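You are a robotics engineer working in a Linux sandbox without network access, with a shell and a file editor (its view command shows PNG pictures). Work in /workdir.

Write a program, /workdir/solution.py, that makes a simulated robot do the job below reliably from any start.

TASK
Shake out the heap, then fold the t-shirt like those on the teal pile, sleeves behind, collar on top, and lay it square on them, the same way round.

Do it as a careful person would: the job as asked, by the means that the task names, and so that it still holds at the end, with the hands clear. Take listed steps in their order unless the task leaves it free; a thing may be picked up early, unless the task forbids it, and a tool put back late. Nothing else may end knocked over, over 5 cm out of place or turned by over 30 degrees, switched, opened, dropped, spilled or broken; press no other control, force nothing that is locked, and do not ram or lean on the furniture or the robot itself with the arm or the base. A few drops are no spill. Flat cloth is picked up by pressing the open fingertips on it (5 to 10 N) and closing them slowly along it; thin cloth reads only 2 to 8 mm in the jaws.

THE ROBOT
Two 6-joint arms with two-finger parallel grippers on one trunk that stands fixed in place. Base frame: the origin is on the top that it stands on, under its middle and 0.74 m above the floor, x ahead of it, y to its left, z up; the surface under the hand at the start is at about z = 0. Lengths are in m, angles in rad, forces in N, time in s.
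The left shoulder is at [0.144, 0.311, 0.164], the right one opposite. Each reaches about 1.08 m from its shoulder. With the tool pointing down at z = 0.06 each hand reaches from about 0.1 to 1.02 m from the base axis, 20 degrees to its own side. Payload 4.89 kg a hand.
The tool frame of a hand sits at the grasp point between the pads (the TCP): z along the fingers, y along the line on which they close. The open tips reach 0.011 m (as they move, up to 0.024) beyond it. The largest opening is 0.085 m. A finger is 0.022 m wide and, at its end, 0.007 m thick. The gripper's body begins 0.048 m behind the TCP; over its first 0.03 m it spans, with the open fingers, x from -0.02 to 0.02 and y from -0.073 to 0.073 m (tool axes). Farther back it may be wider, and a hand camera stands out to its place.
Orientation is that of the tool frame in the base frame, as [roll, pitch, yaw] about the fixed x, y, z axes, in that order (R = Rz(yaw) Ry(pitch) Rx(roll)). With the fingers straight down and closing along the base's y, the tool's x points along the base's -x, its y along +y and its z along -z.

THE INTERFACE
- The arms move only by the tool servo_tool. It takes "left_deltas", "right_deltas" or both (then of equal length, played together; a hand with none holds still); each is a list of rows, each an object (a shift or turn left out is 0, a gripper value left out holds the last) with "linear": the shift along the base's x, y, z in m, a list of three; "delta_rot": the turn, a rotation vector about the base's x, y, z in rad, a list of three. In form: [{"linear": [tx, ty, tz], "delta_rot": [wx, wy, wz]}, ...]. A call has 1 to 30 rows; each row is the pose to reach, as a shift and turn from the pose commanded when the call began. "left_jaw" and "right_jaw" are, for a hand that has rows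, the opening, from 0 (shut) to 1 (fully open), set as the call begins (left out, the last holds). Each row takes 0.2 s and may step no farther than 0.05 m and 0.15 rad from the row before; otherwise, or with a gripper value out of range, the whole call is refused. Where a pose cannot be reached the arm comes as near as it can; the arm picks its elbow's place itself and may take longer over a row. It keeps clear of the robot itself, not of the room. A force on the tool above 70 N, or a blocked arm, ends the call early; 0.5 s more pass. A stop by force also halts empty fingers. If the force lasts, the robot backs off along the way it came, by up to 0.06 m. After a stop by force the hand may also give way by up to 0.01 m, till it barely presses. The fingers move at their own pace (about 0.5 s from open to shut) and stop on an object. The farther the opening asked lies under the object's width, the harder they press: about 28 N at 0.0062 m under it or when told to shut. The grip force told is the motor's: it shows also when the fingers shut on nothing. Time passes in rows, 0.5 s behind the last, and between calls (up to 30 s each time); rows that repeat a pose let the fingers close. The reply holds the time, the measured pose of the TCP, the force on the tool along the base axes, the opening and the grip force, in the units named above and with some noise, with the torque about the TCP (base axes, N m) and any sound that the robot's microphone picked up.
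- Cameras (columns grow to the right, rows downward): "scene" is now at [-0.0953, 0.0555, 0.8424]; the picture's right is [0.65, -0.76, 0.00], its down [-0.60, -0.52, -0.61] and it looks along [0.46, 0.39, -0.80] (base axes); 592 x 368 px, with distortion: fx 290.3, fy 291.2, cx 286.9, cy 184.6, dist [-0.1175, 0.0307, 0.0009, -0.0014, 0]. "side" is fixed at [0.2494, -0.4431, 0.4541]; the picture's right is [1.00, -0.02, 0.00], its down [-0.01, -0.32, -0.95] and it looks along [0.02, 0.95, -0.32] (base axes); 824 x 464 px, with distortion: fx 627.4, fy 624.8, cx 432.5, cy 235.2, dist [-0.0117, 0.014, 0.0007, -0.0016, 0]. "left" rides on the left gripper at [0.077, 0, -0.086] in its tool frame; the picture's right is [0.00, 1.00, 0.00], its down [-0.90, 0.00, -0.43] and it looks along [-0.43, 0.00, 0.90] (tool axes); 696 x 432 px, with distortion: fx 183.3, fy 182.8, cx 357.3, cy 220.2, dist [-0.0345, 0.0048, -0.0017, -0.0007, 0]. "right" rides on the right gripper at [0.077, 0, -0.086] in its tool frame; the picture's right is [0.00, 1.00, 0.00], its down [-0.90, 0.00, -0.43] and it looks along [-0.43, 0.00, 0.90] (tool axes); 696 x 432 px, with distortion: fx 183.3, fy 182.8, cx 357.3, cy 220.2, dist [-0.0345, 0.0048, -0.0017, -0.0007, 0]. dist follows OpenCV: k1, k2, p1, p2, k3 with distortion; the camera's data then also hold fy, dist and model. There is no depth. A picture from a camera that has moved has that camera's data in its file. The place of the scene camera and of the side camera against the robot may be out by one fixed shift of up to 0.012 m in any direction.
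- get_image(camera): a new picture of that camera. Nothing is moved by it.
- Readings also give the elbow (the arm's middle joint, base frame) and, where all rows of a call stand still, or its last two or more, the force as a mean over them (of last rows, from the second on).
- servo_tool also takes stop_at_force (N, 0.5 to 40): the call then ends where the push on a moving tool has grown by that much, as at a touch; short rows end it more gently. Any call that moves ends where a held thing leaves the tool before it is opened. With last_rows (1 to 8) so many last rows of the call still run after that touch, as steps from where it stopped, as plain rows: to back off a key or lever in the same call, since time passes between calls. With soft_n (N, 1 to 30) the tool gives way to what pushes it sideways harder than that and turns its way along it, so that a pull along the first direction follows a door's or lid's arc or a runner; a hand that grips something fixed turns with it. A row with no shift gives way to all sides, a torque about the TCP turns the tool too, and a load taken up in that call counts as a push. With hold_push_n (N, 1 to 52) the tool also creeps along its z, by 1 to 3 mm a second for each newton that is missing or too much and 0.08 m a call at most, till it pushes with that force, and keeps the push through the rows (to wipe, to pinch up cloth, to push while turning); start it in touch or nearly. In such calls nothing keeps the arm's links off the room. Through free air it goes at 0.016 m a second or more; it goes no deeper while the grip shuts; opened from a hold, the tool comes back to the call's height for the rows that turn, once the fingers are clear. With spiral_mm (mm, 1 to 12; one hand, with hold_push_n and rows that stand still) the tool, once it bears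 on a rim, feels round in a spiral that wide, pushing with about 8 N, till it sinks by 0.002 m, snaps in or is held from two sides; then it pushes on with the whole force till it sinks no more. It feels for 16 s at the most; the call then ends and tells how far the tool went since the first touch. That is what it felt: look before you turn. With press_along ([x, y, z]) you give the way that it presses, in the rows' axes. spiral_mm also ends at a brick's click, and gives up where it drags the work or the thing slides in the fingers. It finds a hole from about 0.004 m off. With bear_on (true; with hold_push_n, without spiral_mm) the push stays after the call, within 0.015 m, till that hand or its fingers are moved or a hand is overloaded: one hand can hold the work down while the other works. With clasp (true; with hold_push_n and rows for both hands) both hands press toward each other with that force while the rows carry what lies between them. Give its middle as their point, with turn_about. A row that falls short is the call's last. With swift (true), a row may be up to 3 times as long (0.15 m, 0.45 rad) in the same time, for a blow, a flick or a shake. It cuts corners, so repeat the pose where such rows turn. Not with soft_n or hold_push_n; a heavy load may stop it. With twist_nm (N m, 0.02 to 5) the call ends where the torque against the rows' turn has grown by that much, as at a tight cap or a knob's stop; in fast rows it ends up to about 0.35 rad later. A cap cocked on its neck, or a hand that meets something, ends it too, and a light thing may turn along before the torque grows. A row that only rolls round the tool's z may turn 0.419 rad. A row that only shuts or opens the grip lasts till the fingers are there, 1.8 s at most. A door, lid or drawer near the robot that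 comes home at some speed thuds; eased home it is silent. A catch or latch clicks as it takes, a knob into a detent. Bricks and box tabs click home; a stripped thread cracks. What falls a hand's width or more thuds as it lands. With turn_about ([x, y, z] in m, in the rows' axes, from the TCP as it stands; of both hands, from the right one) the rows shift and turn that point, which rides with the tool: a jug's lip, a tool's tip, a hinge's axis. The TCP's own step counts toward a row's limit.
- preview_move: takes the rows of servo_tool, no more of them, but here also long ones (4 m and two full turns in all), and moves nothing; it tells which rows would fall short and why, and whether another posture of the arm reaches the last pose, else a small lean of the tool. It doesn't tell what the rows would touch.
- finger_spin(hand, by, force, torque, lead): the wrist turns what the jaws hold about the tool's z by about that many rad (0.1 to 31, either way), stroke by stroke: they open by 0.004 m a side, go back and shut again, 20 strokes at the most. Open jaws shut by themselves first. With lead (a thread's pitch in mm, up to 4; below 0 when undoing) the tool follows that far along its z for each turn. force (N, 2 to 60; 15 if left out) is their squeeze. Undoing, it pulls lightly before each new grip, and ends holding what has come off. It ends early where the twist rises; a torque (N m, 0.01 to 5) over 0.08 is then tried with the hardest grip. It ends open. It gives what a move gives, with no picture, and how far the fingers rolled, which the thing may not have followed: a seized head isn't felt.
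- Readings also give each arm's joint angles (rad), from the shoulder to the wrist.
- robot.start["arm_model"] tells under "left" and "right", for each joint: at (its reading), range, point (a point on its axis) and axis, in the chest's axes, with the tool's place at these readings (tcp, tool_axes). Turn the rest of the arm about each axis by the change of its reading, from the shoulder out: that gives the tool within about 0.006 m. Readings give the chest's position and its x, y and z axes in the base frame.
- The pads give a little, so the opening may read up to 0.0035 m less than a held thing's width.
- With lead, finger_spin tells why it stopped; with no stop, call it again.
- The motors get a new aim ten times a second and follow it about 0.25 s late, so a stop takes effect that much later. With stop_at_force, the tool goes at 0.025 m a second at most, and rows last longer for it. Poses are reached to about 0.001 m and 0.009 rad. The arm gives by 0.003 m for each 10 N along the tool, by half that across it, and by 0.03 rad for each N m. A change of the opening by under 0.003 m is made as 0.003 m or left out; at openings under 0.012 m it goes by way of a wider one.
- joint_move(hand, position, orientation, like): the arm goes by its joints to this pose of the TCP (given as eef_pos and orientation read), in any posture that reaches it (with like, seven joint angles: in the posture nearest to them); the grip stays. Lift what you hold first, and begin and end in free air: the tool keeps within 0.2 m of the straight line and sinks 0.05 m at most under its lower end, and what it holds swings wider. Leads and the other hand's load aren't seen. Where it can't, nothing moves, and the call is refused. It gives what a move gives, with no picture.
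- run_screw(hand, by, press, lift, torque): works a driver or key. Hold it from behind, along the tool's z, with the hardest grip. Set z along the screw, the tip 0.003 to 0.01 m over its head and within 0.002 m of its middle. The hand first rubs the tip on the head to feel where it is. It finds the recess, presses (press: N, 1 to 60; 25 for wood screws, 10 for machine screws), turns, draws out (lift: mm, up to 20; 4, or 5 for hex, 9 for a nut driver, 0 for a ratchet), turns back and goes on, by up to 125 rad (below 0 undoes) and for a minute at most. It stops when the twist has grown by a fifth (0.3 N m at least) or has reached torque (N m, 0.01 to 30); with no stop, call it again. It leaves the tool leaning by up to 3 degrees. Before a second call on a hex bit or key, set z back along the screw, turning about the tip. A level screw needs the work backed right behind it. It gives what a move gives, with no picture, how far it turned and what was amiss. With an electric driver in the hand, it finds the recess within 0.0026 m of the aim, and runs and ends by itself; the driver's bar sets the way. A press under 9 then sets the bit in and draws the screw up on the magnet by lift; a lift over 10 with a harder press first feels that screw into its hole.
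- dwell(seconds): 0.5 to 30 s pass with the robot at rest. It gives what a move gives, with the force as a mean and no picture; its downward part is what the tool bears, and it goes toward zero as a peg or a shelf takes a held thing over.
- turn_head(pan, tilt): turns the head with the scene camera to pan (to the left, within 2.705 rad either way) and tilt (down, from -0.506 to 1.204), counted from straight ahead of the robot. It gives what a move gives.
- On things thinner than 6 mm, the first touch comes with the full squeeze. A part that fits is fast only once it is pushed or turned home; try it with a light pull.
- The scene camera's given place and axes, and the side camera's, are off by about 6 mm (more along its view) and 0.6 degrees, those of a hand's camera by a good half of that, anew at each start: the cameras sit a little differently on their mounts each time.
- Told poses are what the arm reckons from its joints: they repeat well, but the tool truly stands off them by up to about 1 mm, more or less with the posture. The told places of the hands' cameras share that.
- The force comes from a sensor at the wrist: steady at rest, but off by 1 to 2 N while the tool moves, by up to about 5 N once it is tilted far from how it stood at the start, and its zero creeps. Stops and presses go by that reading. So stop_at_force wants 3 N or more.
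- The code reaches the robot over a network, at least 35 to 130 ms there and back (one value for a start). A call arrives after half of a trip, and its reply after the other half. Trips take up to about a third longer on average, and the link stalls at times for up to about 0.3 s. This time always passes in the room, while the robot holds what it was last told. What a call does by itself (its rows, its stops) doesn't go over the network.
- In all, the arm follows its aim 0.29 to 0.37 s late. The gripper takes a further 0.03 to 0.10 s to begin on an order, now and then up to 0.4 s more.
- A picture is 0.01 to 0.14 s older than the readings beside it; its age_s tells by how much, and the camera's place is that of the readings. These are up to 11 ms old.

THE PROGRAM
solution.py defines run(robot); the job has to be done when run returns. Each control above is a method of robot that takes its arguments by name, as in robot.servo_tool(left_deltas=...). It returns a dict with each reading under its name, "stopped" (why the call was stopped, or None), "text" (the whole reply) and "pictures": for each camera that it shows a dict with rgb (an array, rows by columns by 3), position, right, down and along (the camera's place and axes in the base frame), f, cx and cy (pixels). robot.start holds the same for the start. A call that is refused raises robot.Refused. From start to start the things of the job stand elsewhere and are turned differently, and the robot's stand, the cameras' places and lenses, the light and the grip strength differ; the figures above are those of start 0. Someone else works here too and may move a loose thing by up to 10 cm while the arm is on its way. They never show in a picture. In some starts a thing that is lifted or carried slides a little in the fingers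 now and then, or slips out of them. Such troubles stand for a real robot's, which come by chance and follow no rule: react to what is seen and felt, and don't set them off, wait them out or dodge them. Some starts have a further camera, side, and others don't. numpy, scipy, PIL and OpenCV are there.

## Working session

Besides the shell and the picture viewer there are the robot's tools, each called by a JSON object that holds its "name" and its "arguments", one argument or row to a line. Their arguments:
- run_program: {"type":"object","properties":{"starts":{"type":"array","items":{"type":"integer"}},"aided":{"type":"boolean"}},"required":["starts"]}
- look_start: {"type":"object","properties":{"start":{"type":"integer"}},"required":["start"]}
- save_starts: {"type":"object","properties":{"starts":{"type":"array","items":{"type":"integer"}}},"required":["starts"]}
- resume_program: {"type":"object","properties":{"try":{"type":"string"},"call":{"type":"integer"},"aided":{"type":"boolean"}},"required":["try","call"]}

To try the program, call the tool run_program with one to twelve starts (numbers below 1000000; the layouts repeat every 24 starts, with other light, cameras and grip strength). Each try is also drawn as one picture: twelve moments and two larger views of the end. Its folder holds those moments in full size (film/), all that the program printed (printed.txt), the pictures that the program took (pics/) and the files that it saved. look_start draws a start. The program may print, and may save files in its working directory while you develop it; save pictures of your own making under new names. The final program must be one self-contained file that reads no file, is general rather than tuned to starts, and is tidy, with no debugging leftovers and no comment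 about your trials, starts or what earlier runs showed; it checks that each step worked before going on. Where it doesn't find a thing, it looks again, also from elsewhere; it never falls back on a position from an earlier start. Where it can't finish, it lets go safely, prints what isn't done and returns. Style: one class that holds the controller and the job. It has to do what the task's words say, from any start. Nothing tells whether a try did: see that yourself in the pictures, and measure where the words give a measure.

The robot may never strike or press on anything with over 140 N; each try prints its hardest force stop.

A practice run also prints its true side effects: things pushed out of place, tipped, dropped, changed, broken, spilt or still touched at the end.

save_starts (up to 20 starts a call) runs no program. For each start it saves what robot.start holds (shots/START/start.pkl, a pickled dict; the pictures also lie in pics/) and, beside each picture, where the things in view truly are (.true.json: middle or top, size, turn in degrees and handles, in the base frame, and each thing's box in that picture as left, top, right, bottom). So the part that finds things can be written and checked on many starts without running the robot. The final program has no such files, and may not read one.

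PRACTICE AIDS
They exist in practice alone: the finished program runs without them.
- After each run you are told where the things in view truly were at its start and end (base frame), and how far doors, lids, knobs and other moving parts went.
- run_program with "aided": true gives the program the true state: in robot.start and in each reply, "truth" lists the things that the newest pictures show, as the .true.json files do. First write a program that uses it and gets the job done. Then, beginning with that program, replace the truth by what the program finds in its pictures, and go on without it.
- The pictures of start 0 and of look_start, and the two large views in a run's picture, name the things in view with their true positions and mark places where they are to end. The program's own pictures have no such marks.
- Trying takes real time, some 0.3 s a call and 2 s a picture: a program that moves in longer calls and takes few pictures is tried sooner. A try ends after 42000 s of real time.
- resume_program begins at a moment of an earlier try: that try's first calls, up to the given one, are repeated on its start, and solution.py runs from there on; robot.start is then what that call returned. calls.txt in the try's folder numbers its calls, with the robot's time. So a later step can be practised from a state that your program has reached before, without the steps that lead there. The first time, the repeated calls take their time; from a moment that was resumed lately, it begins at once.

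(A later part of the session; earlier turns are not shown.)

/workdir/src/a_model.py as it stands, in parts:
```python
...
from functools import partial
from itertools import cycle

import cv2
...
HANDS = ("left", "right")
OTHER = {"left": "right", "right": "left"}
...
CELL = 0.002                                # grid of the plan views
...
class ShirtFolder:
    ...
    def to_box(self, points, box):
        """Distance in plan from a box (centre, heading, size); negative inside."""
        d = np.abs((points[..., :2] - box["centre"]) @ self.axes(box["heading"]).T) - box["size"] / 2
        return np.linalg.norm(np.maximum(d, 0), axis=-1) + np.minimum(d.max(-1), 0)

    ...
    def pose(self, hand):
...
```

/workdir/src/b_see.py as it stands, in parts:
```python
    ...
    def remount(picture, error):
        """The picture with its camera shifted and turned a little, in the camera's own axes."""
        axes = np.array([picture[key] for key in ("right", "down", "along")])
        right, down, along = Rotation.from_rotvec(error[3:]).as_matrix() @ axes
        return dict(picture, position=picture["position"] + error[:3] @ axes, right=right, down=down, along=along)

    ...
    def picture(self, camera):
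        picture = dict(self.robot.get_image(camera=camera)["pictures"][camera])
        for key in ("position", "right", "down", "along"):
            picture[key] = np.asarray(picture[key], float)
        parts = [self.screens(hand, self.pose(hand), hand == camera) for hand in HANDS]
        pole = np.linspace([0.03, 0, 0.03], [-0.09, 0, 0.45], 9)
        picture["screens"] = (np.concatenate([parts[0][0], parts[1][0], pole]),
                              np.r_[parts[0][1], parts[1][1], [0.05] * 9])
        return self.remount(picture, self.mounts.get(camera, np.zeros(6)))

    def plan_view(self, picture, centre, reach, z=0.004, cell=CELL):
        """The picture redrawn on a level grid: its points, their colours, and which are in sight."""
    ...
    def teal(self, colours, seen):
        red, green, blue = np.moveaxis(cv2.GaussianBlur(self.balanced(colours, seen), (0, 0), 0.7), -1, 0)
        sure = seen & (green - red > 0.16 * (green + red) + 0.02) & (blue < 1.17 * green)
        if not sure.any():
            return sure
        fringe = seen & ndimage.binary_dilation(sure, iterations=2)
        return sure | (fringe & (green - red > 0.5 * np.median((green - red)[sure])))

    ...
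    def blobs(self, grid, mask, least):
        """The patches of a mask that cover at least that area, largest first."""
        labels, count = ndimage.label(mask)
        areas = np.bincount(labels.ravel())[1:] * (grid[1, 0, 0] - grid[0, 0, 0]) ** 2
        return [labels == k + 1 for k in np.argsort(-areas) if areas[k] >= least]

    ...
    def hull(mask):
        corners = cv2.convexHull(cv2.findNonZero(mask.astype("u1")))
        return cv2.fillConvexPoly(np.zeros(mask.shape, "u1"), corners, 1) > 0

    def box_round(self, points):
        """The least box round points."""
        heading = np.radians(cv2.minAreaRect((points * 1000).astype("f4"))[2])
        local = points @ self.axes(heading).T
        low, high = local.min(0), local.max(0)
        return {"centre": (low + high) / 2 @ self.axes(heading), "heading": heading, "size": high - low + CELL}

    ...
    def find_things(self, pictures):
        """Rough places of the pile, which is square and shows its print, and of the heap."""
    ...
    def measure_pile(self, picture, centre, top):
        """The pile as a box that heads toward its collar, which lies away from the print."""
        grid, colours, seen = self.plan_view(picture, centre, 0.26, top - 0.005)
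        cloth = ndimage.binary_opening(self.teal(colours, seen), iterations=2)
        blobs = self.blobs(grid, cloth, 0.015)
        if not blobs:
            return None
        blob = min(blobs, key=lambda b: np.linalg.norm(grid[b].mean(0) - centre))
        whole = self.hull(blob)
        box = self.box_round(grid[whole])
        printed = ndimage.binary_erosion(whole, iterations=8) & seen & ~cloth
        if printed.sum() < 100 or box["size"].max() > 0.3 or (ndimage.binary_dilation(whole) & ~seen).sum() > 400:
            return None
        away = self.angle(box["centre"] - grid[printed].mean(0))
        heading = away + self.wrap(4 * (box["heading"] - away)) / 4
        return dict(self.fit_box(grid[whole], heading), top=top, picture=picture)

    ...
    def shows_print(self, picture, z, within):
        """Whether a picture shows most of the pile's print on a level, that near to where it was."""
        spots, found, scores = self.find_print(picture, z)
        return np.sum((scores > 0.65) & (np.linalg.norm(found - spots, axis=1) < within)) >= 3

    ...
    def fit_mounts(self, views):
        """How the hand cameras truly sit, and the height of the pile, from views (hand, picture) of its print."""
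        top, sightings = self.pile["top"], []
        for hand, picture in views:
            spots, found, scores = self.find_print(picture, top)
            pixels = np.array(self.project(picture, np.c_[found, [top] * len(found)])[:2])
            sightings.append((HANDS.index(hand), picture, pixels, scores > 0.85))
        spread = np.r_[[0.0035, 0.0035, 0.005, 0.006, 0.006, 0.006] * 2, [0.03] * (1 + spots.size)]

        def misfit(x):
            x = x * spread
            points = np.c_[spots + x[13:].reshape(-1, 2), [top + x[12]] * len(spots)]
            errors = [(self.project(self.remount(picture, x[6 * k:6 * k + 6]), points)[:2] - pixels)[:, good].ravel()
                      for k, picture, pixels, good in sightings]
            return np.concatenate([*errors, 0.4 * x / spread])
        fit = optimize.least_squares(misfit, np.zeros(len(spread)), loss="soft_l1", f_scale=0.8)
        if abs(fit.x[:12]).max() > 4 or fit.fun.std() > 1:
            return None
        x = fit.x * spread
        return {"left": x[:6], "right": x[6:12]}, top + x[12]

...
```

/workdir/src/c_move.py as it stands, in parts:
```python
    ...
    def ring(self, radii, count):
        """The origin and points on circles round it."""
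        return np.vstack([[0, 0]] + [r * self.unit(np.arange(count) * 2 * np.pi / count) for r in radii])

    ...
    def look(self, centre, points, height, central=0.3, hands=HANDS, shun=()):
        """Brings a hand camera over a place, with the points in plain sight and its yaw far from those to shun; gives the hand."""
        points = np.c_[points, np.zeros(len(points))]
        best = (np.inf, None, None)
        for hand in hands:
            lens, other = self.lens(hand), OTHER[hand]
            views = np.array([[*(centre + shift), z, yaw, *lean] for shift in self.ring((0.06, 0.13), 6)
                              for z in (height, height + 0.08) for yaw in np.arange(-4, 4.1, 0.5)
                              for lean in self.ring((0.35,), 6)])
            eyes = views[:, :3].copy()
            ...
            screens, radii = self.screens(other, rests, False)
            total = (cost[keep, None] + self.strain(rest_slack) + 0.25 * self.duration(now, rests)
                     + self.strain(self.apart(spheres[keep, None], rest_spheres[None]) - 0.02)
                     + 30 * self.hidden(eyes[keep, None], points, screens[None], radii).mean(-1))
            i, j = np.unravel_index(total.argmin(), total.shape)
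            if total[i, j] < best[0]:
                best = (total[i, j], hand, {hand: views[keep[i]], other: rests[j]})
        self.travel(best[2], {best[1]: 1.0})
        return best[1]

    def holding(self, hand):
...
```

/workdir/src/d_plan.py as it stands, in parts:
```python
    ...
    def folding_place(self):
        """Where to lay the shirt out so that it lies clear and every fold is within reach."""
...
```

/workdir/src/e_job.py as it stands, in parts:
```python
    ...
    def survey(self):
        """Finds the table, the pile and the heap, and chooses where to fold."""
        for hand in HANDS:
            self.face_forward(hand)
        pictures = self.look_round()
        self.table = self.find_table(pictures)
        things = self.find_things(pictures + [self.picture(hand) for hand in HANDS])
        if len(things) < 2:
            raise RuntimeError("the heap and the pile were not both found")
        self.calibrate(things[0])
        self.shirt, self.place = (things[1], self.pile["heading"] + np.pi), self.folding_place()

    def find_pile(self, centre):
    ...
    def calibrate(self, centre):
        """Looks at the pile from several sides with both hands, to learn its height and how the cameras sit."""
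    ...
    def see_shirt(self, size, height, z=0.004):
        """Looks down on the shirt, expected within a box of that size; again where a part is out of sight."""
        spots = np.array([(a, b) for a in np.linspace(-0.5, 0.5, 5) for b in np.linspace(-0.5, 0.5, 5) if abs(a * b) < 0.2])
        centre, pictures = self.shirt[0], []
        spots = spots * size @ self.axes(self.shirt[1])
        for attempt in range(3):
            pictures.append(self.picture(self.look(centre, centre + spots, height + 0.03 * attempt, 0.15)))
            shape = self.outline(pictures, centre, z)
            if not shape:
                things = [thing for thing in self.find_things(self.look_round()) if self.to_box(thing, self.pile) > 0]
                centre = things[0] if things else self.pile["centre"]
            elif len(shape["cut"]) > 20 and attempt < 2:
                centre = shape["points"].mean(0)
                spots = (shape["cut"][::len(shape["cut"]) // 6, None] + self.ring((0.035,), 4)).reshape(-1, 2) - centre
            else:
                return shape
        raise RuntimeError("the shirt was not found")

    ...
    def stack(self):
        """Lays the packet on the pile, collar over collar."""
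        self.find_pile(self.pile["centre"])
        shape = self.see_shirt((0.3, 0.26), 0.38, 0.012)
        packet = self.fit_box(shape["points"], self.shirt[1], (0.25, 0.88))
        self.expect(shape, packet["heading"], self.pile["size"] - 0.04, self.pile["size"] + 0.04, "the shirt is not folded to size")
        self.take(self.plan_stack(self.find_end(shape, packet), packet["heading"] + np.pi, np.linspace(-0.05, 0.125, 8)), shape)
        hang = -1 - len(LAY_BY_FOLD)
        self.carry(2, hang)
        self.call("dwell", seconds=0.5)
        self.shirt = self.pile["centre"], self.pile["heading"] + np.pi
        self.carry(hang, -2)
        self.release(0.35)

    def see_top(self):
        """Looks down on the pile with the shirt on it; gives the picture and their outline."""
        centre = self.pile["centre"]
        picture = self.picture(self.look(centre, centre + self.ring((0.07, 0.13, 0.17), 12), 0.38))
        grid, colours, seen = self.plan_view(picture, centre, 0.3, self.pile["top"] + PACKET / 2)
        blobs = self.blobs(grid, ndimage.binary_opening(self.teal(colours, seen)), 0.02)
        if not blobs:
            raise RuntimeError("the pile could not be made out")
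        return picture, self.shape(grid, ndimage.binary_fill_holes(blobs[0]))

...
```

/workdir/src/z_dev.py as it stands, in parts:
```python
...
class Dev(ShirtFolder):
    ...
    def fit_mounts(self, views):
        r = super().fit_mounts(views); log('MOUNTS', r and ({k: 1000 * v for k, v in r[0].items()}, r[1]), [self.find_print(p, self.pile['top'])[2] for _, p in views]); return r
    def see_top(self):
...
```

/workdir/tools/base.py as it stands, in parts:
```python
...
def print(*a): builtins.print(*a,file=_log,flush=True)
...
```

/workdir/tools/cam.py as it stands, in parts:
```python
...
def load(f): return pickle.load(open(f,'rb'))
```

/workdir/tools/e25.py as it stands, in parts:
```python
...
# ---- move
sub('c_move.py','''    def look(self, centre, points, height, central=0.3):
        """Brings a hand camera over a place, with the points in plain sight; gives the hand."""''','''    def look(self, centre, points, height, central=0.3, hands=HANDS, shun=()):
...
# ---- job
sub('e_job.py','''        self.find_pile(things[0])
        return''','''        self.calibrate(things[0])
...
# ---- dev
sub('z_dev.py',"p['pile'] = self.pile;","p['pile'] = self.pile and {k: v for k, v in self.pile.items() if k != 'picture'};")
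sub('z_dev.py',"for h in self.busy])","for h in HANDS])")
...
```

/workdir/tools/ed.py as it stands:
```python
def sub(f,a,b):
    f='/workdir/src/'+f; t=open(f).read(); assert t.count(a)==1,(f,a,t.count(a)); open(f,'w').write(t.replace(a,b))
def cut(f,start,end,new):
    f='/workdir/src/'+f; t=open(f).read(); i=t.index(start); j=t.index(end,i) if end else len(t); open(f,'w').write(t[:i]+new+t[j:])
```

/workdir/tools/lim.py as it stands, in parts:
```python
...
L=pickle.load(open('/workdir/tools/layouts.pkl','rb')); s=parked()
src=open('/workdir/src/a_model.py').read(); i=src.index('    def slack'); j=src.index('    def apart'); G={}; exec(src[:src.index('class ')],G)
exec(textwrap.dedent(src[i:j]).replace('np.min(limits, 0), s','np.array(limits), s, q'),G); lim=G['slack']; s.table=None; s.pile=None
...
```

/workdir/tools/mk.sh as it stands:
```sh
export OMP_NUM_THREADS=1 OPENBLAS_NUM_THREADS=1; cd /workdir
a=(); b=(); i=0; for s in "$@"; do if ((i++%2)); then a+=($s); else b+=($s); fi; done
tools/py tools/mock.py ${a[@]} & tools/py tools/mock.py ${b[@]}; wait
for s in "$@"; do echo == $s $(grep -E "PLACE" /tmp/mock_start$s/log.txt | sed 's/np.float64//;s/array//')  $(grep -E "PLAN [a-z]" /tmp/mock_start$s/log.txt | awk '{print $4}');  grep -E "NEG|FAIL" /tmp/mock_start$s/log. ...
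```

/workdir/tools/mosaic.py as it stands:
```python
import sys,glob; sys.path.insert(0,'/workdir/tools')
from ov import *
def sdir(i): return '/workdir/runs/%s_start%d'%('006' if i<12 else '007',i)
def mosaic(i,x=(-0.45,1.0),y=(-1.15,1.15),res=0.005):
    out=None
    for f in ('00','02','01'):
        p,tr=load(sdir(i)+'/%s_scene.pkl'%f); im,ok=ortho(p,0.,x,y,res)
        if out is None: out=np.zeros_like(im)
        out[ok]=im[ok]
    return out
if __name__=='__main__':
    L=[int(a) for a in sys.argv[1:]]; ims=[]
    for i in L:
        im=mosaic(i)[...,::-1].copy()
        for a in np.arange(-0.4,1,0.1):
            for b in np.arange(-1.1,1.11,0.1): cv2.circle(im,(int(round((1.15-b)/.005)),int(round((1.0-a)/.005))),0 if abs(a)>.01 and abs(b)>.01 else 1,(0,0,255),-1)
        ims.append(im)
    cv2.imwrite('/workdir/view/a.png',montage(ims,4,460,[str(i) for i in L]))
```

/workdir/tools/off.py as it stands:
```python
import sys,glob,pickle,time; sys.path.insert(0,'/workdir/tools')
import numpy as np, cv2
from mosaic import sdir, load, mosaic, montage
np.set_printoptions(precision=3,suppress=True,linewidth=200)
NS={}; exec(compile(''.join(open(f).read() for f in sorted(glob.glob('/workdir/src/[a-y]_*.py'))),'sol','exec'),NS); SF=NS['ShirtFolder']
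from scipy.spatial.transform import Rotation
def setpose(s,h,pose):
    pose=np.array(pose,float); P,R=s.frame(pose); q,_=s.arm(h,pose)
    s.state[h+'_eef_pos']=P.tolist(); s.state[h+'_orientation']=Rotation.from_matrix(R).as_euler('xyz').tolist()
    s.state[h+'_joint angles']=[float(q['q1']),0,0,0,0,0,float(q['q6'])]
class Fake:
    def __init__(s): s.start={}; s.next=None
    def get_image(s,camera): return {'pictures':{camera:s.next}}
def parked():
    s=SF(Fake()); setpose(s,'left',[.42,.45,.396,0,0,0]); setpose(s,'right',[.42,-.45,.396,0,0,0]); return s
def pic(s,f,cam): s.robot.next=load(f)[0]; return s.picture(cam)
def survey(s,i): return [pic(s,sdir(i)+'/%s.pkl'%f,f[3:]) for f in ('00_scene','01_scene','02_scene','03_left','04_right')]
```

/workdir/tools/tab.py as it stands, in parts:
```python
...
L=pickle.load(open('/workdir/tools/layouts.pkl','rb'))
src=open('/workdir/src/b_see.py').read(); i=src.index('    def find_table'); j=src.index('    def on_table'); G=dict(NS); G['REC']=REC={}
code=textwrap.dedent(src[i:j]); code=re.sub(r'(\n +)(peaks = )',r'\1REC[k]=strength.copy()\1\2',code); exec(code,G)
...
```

{"name": "run_program", "arguments": {
  "starts": [1181,1191,1179,1180,1185,1197,1176,1184,1188,1193,1196,1198]
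}}

```text
start 1181: the program ran to its end; ended at 22 s after 22 calls; force stops 0; side effects: none; picture: runs/044_start1181/film.png
truly, at the start (base frame, m): snowflake t-shirt middle [0.477, -0.385, 0.032], its own corners (two of the hem, then the upper outer ends) [[0.529, -0.324, 0.002], [0.484, -0.382, 0.001], [0.372, -0.351, 0.001], [0.571, -0.399, 0.001]], the middle of its top edge [0.402, -0.429, 0.005], 21% lying open; folded teal t-shirt middle [0.327, 0.027, 0.031], turned 124.0 degrees; folded teal t-shirt middle [0.319, 0.026, 0.01], turned 123.0 degrees
truly, at the end (base frame, m): snowflake t-shirt middle [0.477, -0.385, 0.032], its own corners (two of the hem, then the upper outer ends) [[0.529, -0.324, 0.002], [0.484, -0.382, 0.001], [0.372, -0.351, 0.001], [0.571, -0.399, 0.001]], the middle of its top edge [0.402, -0.429, 0.005], 21% lying open; folded teal t-shirt middle [0.327, 0.027, 0.031], turned 124.0 degrees
TABLE 45.5 [(0.44, False), (0.615, True), (0.385, True), (0.91, False)] THINGS [array([0.337, 0.02 ]), array([ 0.472, -0.396])]
TABLE 45.5 [(0.455, False), (0.615, True), (0.385, True), (0.895, False)] THINGS [array([0.334, 0.024]), array([ 0.473, -0.38 ])]

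start 1191: the program ran to its end; ended at 23 s after 22 calls; force stops 0; side effects: none; picture: runs/044_start1191/film.png
truly, at the start (base frame, m): snowflake t-shirt middle [0.516, -0.359, 0.032], its own corners (two of the hem, then the upper outer ends) [[0.583, -0.317, 0.002], [0.524, -0.359, 0.001], [0.425, -0.298, 0.001], [0.602, -0.399, 0.001]], the middle of its top edge [0.432, -0.381, 0.005], 21% lying open; folded teal t-shirt middle [0.278, 0.037, 0.031], turned 158.0 degrees; folded teal t-shirt middle [0.276, 0.031, 0.01], turned 157.0 degrees
truly, at the end (base frame, m): snowflake t-shirt middle [0.516, -0.359, 0.032], its own corners (two of the hem, then the upper outer ends) [[0.583, -0.317, 0.002], [0.524, -0.359, 0.001], [0.425, -0.298, 0.001], [0.602, -0.399, 0.001]], the middle of its top edge [0.432, -0.381, 0.005], 21% lying open
TABLE 45.2 [(0.445, False), (0.635, True), (0.38, True), (0.9, False)] THINGS [array([0.29 , 0.044]), array([ 0.511, -0.354])]
TABLE 44.8 [(0.45, False), (0.64, True), (0.38, True), (0.905, False)] THINGS [array([0.286, 0.04 ]), array([ 0.515, -0.357])]

start 1179: the program ran to its end; ended at 23 s after 22 calls; force stops 0; side effects: none; picture: runs/044_start1179/film.png
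truly, at the start (base frame, m): snowflake t-shirt middle [0.278, -0.302, 0.032], its own corners (two of the hem, then the upper outer ends) [[0.353, -0.33, 0.001], [0.283, -0.308, 0.001], [0.273, -0.192, 0.001], [0.297, -0.395, 0.001]], the middle of its top edge [0.211, -0.247, 0.005], 20% lying open; folded teal t-shirt middle [0.386, 0.198, 0.031], turned 81.0 degrees; folded teal t-shirt middle [0.379, 0.205, 0.01], turned 80.0 degrees
truly, at the end (base frame, m): snowflake t-shirt middle [0.278, -0.302, 0.032], its own corners (two of the hem, then the upper outer ends) [[0.353, -0.33, 0.001], [0.283, -0.308, 0.001], [0.273, -0.192, 0.001], [0.297, -0.395, 0.001]], the middle of its top edge [0.211, -0.247, 0.005], 20% lying open; folded teal t-shirt middle [0.386, 0.198, 0.031], turned 81.0 degrees; folded teal t-shirt middle [0.379, 0.205, 0.01], turned 80.0 degrees
TABLE -0.5 [(0.61, False), (0.975, True), (0.215, True), (0.55, False)] THINGS [array([0.394, 0.194]), array([ 0.284, -0.305])]
TABLE -0.2 [(0.61, False), (0.985, True), (0.215, True), (0.555, False)] THINGS [array([0.397, 0.19 ]), array([ 0.282, -0.302])]

start 1180: the program ran to its end; ended at 22 s after 22 calls; force stops 0; side effects: none; picture: runs/044_start1180/film.png
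truly, at the start (base frame, m): snowflake t-shirt middle [0.305, 0.615, 0.032], its own corners (two of the hem, then the upper outer ends) [[0.234, 0.579, 0.001], [0.297, 0.615, 0.001], [0.39, 0.545, 0.001], [0.223, 0.663, 0.001]], the middle of its top edge [0.391, 0.628, 0.005], 21% lying open
truly, at the end (base frame, m): snowflake t-shirt middle [0.305, 0.615, 0.032], its own corners (two of the hem, then the upper outer ends) [[0.234, 0.579, 0.001], [0.297, 0.615, 0.001], [0.39, 0.545, 0.001], [0.223, 0.663, 0.001]], the middle of its top edge [0.391, 0.628, 0.005], 21% lying open
TABLE 0.2 [(0.735, True), (0.85, False), (0.095, False), (0.69, True)] THINGS [array([0.068, 0.202]), array([0.308, 0.6  ])]
TABLE 0.2 [(0.735, True), (0.855, False), (0.095, False), (0.685, True)] THINGS [array([0.316, 0.627]), array([0.071, 0.203])]

start 1185: the program ran to its end; ended at 23 s after 22 calls; force stops 0; side effects: none; picture: runs/044_start1185/film.png
truly, at the start (base frame, m): snowflake t-shirt middle [0.182, -0.235, 0.031], its own corners (two of the hem, then the upper outer ends) [[0.261, -0.229, 0.001], [0.189, -0.238, 0.001], [0.132, -0.136, 0.001], [0.238, -0.311, 0.001]], the middle of its top edge [0.098, -0.212, 0.005], 20% lying open; folded teal t-shirt middle [0.38, 0.118, 0.031], turned 91.0 degrees; folded teal t-shirt middle [0.372, 0.116, 0.01], turned 90.0 degrees
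truly, at the end (base frame, m): snowflake t-shirt middle [0.182, -0.235, 0.031], its own corners (two of the hem, then the upper outer ends) [[0.261, -0.229, 0.001], [0.189, -0.238, 0.001], [0.132, -0.136, 0.001], [0.238, -0.311, 0.001]], the middle of its top edge [0.098, -0.212, 0.005], 20% lying open; folded teal t-shirt middle [0.38, 0.118, 0.031], turned 91.0 degrees; folded teal t-shirt middle [0.372, 0.116, 0.01], turned 90.0 degrees
TABLE -0.5 [(0.59, False), (0.985, True), (0.235, True), (0.55, False)] THINGS [array([0.38 , 0.112]), array([ 0.18 , -0.237])]
TABLE -0.5 [(0.59, False), (0.985, True), (0.235, True), (0.55, False)] THINGS [array([0.38, 0.11]), array([ 0.167, -0.235])]

start 1197: the program ran to its end; ended at 23 s after 22 calls; force stops 0; side effects: none; picture: runs/044_start1197/film.png
truly, at the start (base frame, m): snowflake t-shirt middle [0.163, -0.175, 0.032], its own corners (two of the hem, then the upper outer ends) [[0.239, -0.198, 0.001], [0.168, -0.18, 0.001], [0.152, -0.065, 0.001], [0.187, -0.266, 0.001]], the middle of its top edge [0.092, -0.124, 0.005], 21% lying open; folded teal t-shirt middle [0.353, 0.182, 0.031], turned 84.0 degrees; folded teal t-shirt middle [0.346, 0.186, 0.01], turned 83.0 degrees
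truly, at the end (base frame, m): snowflake t-shirt middle [0.163, -0.175, 0.032], its own corners (two of the hem, then the upper outer ends) [[0.239, -0.198, 0.001], [0.168, -0.18, 0.001], [0.152, -0.065, 0.001], [0.187, -0.266, 0.001]], the middle of its top edge [0.092, -0.124, 0.005], 21% lying open; folded teal t-shirt middle [0.353, 0.182, 0.031], turned 84.0 degrees; folded teal t-shirt middle [0.346, 0.186, 0.01], turned 83.0 degrees
TABLE 0.5 [(0.595, False), (1.03, True), (0.225, True), (0.49, False)] THINGS [array([0.355, 0.181]), array([ 0.167, -0.173])]
TABLE 0.5 [(0.59, False), (1.03, True), (0.225, True), (0.495, False)] THINGS [array([0.355, 0.181]), array([ 0.166, -0.163])]

start 1176: the program ran to its end; ended at 21 s after 22 calls; force stops 0; side effects: none; picture: runs/044_start1176/film.png
truly, at the start (base frame, m): snowflake t-shirt middle [0.263, 0.258, 0.032], its own corners (two of the hem, then the upper outer ends) [[0.184, 0.251, 0.001], [0.256, 0.262, 0.001], [0.316, 0.162, 0.001], [0.205, 0.333, 0.001]], the middle of its top edge [0.347, 0.239, 0.005], 21% lying open; mailer leaflet middle [0.569, 0.83, 0.113], turned -90.0 degrees
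truly, at the end (base frame, m): snowflake t-shirt middle [0.263, 0.258, 0.032], its own corners (two of the hem, then the upper outer ends) [[0.184, 0.251, 0.001], [0.256, 0.262, 0.001], [0.316, 0.162, 0.001], [0.205, 0.333, 0.001]], the middle of its top edge [0.347, 0.239, 0.005], 21% lying open
TABLE 1.3 [(0.665, True), (0.495, False), (0.145, False), (1.0, True)] THINGS [array([ 0.035, -0.201]), array([0.258, 0.258])]
TABLE 1.0 [(0.67, True), (0.495, False), (0.14, False), (1.02, True)] THINGS [array([ 0.037, -0.2  ]), array([0.255, 0.252])]

start 1184: the program ran to its end; ended at 22 s after 22 calls; force stops 0; side effects: none; picture: runs/044_start1184/film.png
truly, at the start (base frame, m): snowflake t-shirt middle [0.211, 0.247, 0.032], its own corners (two of the hem, then the upper outer ends) [[0.139, 0.214, 0.001], [0.204, 0.248, 0.001], [0.293, 0.173, 0.001], [0.132, 0.298, 0.001]], the middle of its top edge [0.298, 0.256, 0.005], 21% lying open
truly, at the end (base frame, m): snowflake t-shirt middle [0.211, 0.247, 0.032], its own corners (two of the hem, then the upper outer ends) [[0.139, 0.214, 0.001], [0.204, 0.248, 0.001], [0.293, 0.173, 0.001], [0.132, 0.298, 0.001]], the middle of its top edge [0.298, 0.256, 0.005], 21% lying open
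TABLE -0.5 [(0.7, True), (0.495, False), (0.135, False), (1.065, True)] THINGS [array([ 0.081, -0.206]), array([0.225, 0.245])]
TABLE 89.3 [(0.5, False), (0.135, False), (1.06, True), (0.7, True)] THINGS [array([ 0.078, -0.204]), array([0.223, 0.236])]

start 1188: the program ran to its end; ended at 24 s after 22 calls; force stops 0; side effects: none; picture: runs/044_start1188/film.png
truly, at the start (base frame, m): snowflake t-shirt middle [0.321, 0.225, 0.032], its own corners (two of the hem, then the upper outer ends) [[0.242, 0.224, 0.001], [0.315, 0.229, 0.001], [0.366, 0.124, 0.001], [0.27, 0.305, 0.001]], the middle of its top edge [0.404, 0.198, 0.005], 21% lying open; mailer leaflet middle [0.619, 0.88, 0.113], turned -90.0 degrees
truly, at the end (base frame, m): snowflake t-shirt middle [0.321, 0.225, 0.032], its own corners (two of the hem, then the upper outer ends) [[0.242, 0.224, 0.001], [0.315, 0.229, 0.001], [0.366, 0.124, 0.001], [0.27, 0.305, 0.001]], the middle of its top edge [0.404, 0.198, 0.005], 21% lying open
TABLE -0.2 [(0.725, True), (0.555, False), (0.075, False), (0.965, True)] THINGS [array([ 0.125, -0.189]), array([0.322, 0.22 ])]
TABLE 1.0 [(0.72, True), (0.54, False), (0.085, False), (0.99, True)] THINGS [array([ 0.121, -0.182]), array([0.32 , 0.212])]

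start 1193: the program ran to its end; ended at 23 s after 22 calls; force stops 0; side effects: none; picture: runs/044_start1193/film.png
truly, at the start (base frame, m): snowflake t-shirt middle [0.28, 0.212, 0.032], its own corners (two of the hem, then the upper outer ends) [[0.203, 0.23, 0.001], [0.275, 0.217, 0.001], [0.3, 0.104, 0.001], [0.249, 0.301, 0.001]], the middle of its top edge [0.355, 0.166, 0.005], 21% lying open
truly, at the end (base frame, m): snowflake t-shirt middle [0.28, 0.212, 0.032], its own corners (two of the hem, then the upper outer ends) [[0.203, 0.23, 0.001], [0.275, 0.217, 0.001], [0.3, 0.104, 0.001], [0.249, 0.301, 0.001]], the middle of its top edge [0.355, 0.166, 0.005], 21% lying open
TABLE 0.5 [(0.73, True), (0.56, False), (0.095, False), (0.98, True)] THINGS [array([ 0.097, -0.203]), array([0.275, 0.213])]
TABLE 0.8 [(0.73, True), (0.555, False), (0.095, False), (0.985, True)] THINGS [array([ 0.1  , -0.204]), array([0.273, 0.208])]

start 1196: the program ran to its end; ended at 21 s after 22 calls; force stops 0; side effects: none; picture: runs/044_start1196/film.png
truly, at the start (base frame, m): snowflake t-shirt middle [0.34, 0.297, 0.032], its own corners (two of the hem, then the upper outer ends) [[0.261, 0.289, 0.001], [0.333, 0.301, 0.001], [0.393, 0.201, 0.001], [0.281, 0.372, 0.001]], the middle of its top edge [0.424, 0.278, 0.005], 21% lying open
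truly, at the end (base frame, m): snowflake t-shirt middle [0.34, 0.297, 0.032], its own corners (two of the hem, then the upper outer ends) [[0.261, 0.289, 0.001], [0.333, 0.301, 0.001], [0.393, 0.201, 0.001], [0.281, 0.372, 0.001]], the middle of its top edge [0.424, 0.278, 0.005], 21% lying open
TABLE -0.5 [(0.735, True), (0.54, False), (0.095, False), (0.99, True)] THINGS [array([ 0.119, -0.204]), array([0.34 , 0.285])]
TABLE -0.5 [(0.735, True), (0.54, False), (0.09, False), (0.99, True)] THINGS [array([ 0.118, -0.201]), array([0.335, 0.275])]

start 1198: the program ran to its end; ended at 22 s after 22 calls; force stops 0; side effects: none; picture: runs/044_start1198/film.png
truly, at the start (base frame, m): snowflake t-shirt middle [0.155, -0.235, 0.031], its own corners (two of the hem, then the upper outer ends) [[0.23, -0.213, 0.001], [0.161, -0.237, 0.001], [0.084, -0.149, 0.001], [0.225, -0.298, 0.001]], the middle of its top edge [0.067, -0.231, 0.005], 20% lying open; folded teal t-shirt middle [0.388, 0.197, 0.031], turned 73.0 degrees; folded teal t-shirt middle [0.382, 0.199, 0.01], turned 71.0 degrees
truly, at the end (base frame, m): snowflake t-shirt middle [0.155, -0.235, 0.031], its own corners (two of the hem, then the upper outer ends) [[0.23, -0.213, 0.001], [0.161, -0.237, 0.001], [0.084, -0.149, 0.001], [0.225, -0.298, 0.001]], the middle of its top edge [0.067, -0.231, 0.005], 20% lying open; folded teal t-shirt middle [0.388, 0.197, 0.031], turned 73.0 degrees; folded teal t-shirt middle [0.382, 0.199, 0.01], turned 71.0 degrees
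TABLE 0.0 [(0.605, False), (1.0, True), (0.225, True), (0.49, False)] THINGS [array([0.397, 0.204]), array([ 0.159, -0.232])]
TABLE 0.2 [(0.605, False), (1.055, True), (0.225, True), (0.49, False)] THINGS [array([0.394, 0.203]), array([ 0.155, -0.228])]
```

```bash
cd /workdir && cat > tools/hp.py <<'E'
from off import *
from scipy import ndimage
s=parked(); CELL=NS['CELL']; R={'pile':[],'heap':[]}
for d in sorted(glob.glob('/workdir/runs/03[4-9]*')+glob.glob('/workdir/runs/04[0-3]*')):
    a=sorted(glob.glob(d+'/05_survey_look.pkl')); b=sorted(glob.glob(d+'/*_spread_out_look.pkl'))
    if not a or not b: continue
    pile=load(b[0])[0]['pile']
    for name,f in (('pile',a[0]),('heap',b[0])):
        p=load(f)[0]; c=pile['centre'] if name=='pile' else p['position'][:2]
        grid,colours,seen=s.plan_view(p,c,0.26,0.035); cloth=ndimage.binary_opening(s.teal(colours,seen),iterations=2); blobs=s.blobs(grid,cloth,0.015)
        if not blobs: print('none',d,name); continue
        blob=min(blobs,key=lambda b:np.linalg.norm(grid[b].mean(0)-c)); whole=s.hull(blob); box=s.box_round(grid[whole]); printed=ndimage.binary_erosion(whole,iterations=8)&seen&~cloth
        R[name].append((whole.sum()*CELL**2/box['size'].prod(),printed.sum(),*np.sort(box['size']),(ndimage.binary_dilation(whole)&~seen).sum(),s.measure_pile(p,c,0.04) is not None))
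for k,v in R.items(): print(k,len(v)); print(np.percentile(np.array(v,float),(0,2,50,98,100),axis=0))
E
tools/py tools/hp.py
```

```text
pile 83
[[   0.912 1056.       0.178    0.212    0.       1.   ]
 [   0.914 1066.28     0.178    0.213    0.       1.   ]
 [   0.923 1134.       0.182    0.219    0.       1.   ]
 [   0.945 1211.52     0.186    0.223    0.       1.   ]
 [   0.951 1218.       0.186    0.224    0.       1.   ]]
heap 83
[[ 0.745  3.     0.152  0.206  0.     0.   ]
 [ 0.747  3.64   0.153  0.209  0.     0.   ]
 [ 0.769  8.     0.156  0.225  0.     0.   ]
 [ 0.787 22.36   0.179  0.229  0.     0.   ]
 [ 0.788 24.     0.182  0.229  0.     0.   ]]
```

```bash
cd /workdir && cat > tools/e1.py <<'E'
from ed import *
sub('a_model.py','from itertools import cycle\n','from itertools import cycle, permutations\n')
sub('b_see.py','''        if printed.sum() < 100 or box["size"].max() > 0.3 or (ndimage.binary_dilation(whole) & ~seen).sum() > 400:
''','''        square = whole.sum() * CELL ** 2 > 0.84 * box["size"].prod() and box["size"].max() < 0.3
        if not square or printed.sum() < 100 or (ndimage.binary_dilation(whole) & ~seen).sum() > 400:
''')
sub('e_job.py','''        if len(things) < 2:
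            raise RuntimeError("the heap and the pile were not both found")
        self.calibrate(things[0])
        self.shirt, self.place = (things[1], self.pile["heading"] + np.pi), self.folding_place()
''','''        for pile, heap in permutations(things[:2], 2):
            with suppress(RuntimeError):
                self.calibrate(pile)
            if self.pile and self.to_box(heap, self.pile) > 0:
                self.shirt, self.place = (heap, self.pile["heading"] + np.pi), self.folding_place()
                return
        raise RuntimeError("the heap and the pile were not both found")
''')
E
tools/py tools/e1.py; sed -n 14,62p src/e_job.py
```

```text
    def survey(self):
        """Finds the table, the pile and the heap, and chooses where to fold."""
        for hand in HANDS:
            self.face_forward(hand)
        pictures = self.look_round()
        self.table = self.find_table(pictures)
        things = self.find_things(pictures + [self.picture(hand) for hand in HANDS])
        for pile, heap in permutations(things[:2], 2):
            with suppress(RuntimeError):
                self.calibrate(pile)
            if self.pile and self.to_box(heap, self.pile) > 0:
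                self.shirt, self.place = (heap, self.pile["heading"] + np.pi), self.folding_place()
                return
        raise RuntimeError("the heap and the pile were not both found")

    def find_pile(self, centre):
        """Measures the pile from above, unless its print shows that it has not moved; gives the hand that saw it."""
        for height in (0.36, 0.46, 0.54):
            hand = self.look(centre, centre + self.ring((0.08, 0.42 * height), 16), height)
            picture, top = self.picture(hand), self.pile["top"] if self.pile else 0.04
            pile = self.pile if self.pile and self.shows_print(picture, top, 0.005) else self.measure_pile(picture, centre, top)
            if pile:
                self.pile = pile
                return hand
        raise RuntimeError("the pile could not be made out")

    def calibrate(self, centre):
        """Looks at the pile from several sides with both hands, to learn its height and how the cameras sit."""
        for _ in range(2):
            first = self.find_pile(centre)
            centre, views = self.pile["centre"], [(first, self.pile["picture"])]
            for hand, count in ((first, 2), (OTHER[first], 3)):
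                yaws = [self.pose(hand)[3]] if hand == first else []
                for shift in self.ring((0.1,), count)[1:]:
                    self.look(centre + shift, centre + self.ring((0.06, 0.12), 8), 0.36, 0.15, [hand], yaws)
                    yaws.append(self.pose(hand)[3])
                    views.append((hand, self.picture(hand)))
            fit = self.fit_mounts(views)
            if fit:
                self.mounts, top = fit
                self.pile = self.measure_pile(self.remount(views[0][1], self.mounts[first]), centre, top) or self.pile
                return

    def see_shirt(self, size, height, z=0.004):
        """Looks down on the shirt, expected within a box of that size; again where a part is out of sight."""
        spots = np.array([(a, b) for a in np.linspace(-0.5, 0.5, 5) for b in np.linspace(-0.5, 0.5, 5) if abs(a * b) < 0.2])
        centre, pictures = self.shirt[0], []
        spots = spots * size @ self.axes(self.shirt[1])
        for attempt in range(3):
```

```bash
cd /workdir && cat > tools/e1.py <<'E'
from ed import *
sub('a_model.py','from itertools import cycle, permutations\n','from itertools import cycle\n')
cut('e_job.py','        things = self.find_things(pictures + [self.picture(hand) for hand in HANDS])','    def see_shirt','''        things = self.find_things(pictures + [self.picture(hand) for hand in HANDS])[:2]
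        if len(things) < 2 or not any(map(self.find_pile, things)):
            raise RuntimeError("the heap and the pile were not both found")
        self.calibrate()
        self.shirt = max(things, key=lambda thing: self.to_box(thing, self.pile)), self.pile["heading"] + np.pi
        self.place = self.folding_place()

    def find_pile(self, centre):
        """Measures the pile from above, unless its print shows that it has not moved; tells whether it is there."""
        for height in (0.36, 0.46, 0.54):
            picture = self.look(centre, centre + self.ring((0.08, 0.42 * height), 16), height)
            top = self.pile["top"] if self.pile else 0.04
            pile = self.pile if self.pile and self.shows_print(picture, top, 0.005) else self.measure_pile(picture, centre, top)
            if pile:
                self.pile = pile
                return True
        return False

    def calibrate(self):
        """Looks at the pile from several sides with both hands, to learn its height and how the cameras sit."""
        centre, first = self.pile["centre"], self.pile["picture"]["camera"]
        for _ in range(2):
            views = [self.pile["picture"]]
            for hand, count in ((first, 2), (OTHER[first], 3)):
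                yaws = [self.pose(hand)[3]] if hand == first else []
                for shift in self.ring((0.1,), count)[1:]:
                    views.append(self.look(centre + shift, centre + self.ring((0.06, 0.12), 8), 0.36, 0.15, [hand], yaws))
                    yaws.append(self.pose(hand)[3])
            fit = self.fit_mounts(views)
            if fit:
                self.mounts, top = fit
                self.pile = self.measure_pile(self.remount(views[0], self.mounts[first]), centre, top) or self.pile
                return

''')
sub('e_job.py','pictures.append(self.picture(self.look(centre, centre + spots, height + 0.03 * attempt, 0.15)))','pictures.append(self.look(centre, centre + spots, height + 0.03 * attempt, 0.15))')
sub('e_job.py','picture = self.picture(self.look(centre, centre + self.ring((0.07, 0.13, 0.17), 12), 0.38))','picture = self.look(centre, centre + self.ring((0.07, 0.13, 0.17), 12), 0.38)')
sub('e_job.py','''        self.find_pile(self.pile["centre"])
''','''        if not self.find_pile(self.pile["centre"]):
            raise RuntimeError("the pile could not be made out")
''')
sub('c_move.py','''"""Brings a hand camera over a place, with the points in plain sight and its yaw far from those to shun; gives the hand."""''','''"""A hand camera's picture from over a place, with the points in plain sight and its yaw far from those to shun."""''')
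sub('c_move.py','        return best[1]\n','        return self.picture(best[1])\n')
sub('b_see.py','''["pictures"][camera])
''','''["pictures"][camera], camera=camera)
''')
sub('b_see.py','from views (hand, picture) of its print.','from their views of its print.')
sub('b_see.py','for hand, picture in views:','for picture in views:')
sub('b_see.py','HANDS.index(hand), picture, pixels','HANDS.index(picture["camera"]), picture, pixels')
sub('z_dev.py','for _, p in views]','for p in views]')
E
tools/py tools/e1.py; grep -n "self.look(\|mounts" src/*.py | cut -c1-170; time bash tools/mk.sh 5 0
```

```text
src/a_model.py:67:        self.mounts = {}
src/b_see.py:55:        return self.remount(picture, self.mounts.get(camera, np.zeros(6)))
src/b_see.py:225:    def fit_mounts(self, views):
src/e_job.py:30:            picture = self.look(centre, centre + self.ring((0.08, 0.42 * height), 16), height)
src/e_job.py:46:                    views.append(self.look(centre + shift, centre + self.ring((0.06, 0.12), 8), 0.36, 0.15, [hand], yaws))
src/e_job.py:48:            fit = self.fit_mounts(views)
src/e_job.py:50:                self.mounts, top = fit
src/e_job.py:51:                self.pile = self.measure_pile(self.remount(views[0], self.mounts[first]), centre, top) or self.pile
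src/e_job.py:60:            pictures.append(self.look(centre, centre + spots, height + 0.03 * attempt, 0.15))
src/e_job.py:198:        picture = self.look(centre, centre + self.ring((0.07, 0.13, 0.17), 12), 0.38)
src/z_dev.py:56:    def fit_mounts(self, views):
src/z_dev.py:57:        r = super().fit_mounts(views); log('MOUNTS', r and ({k: 1000 * v for k, v in r[0].items()}, r[1]), [self.find_print(p, self.pile['top'])[2] for p 
src/z_dev.py:91:        pickle.dump({k: getattr(self, k) for k in ('table', 'pile', 'mounts', 'place', 'shirt')}, open('state_%03d.st' % self.state['t'], 'wb'))
0 t 165.1 cpu 100 released 6 {('brush', 'work'): -0.021}
5 t 154.1 cpu 173 released 6 {('brush', 'work'): -0.017}
== 5 PLACE [ 0.53 -0.31] -1.78 cpu 152 0.8 1.4 1.8 0.6 5.8 3.7
NEG right [ 0.07   0.066  0.062  0.043  0.023  0.003 -0.017] [ 0.374  0.053  0.031  0.576 -0.     0.   ]
== 0 PLACE [0.34 0.06] -1.44 cpu 81 2.2 1.0 0.2 0.1 2.4 5.1
NEG right [ 0.027  0.026  0.024  0.023  0.019 -0.001 -0.021] [-0.031 -0.199  0.03  -0.051 -0.3    0.015]
NEG right [-0.011 -0.011 -0.011] [-0.031 -0.199  0.032 -0.051 -0.3    0.015]
real	2m53.518s
user	3m59.008s
sys	0m27.274s
```

```bash
cd /workdir && cat src/*.py > solution.py && cp -r src old/src045
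```

```text
(no output)
```

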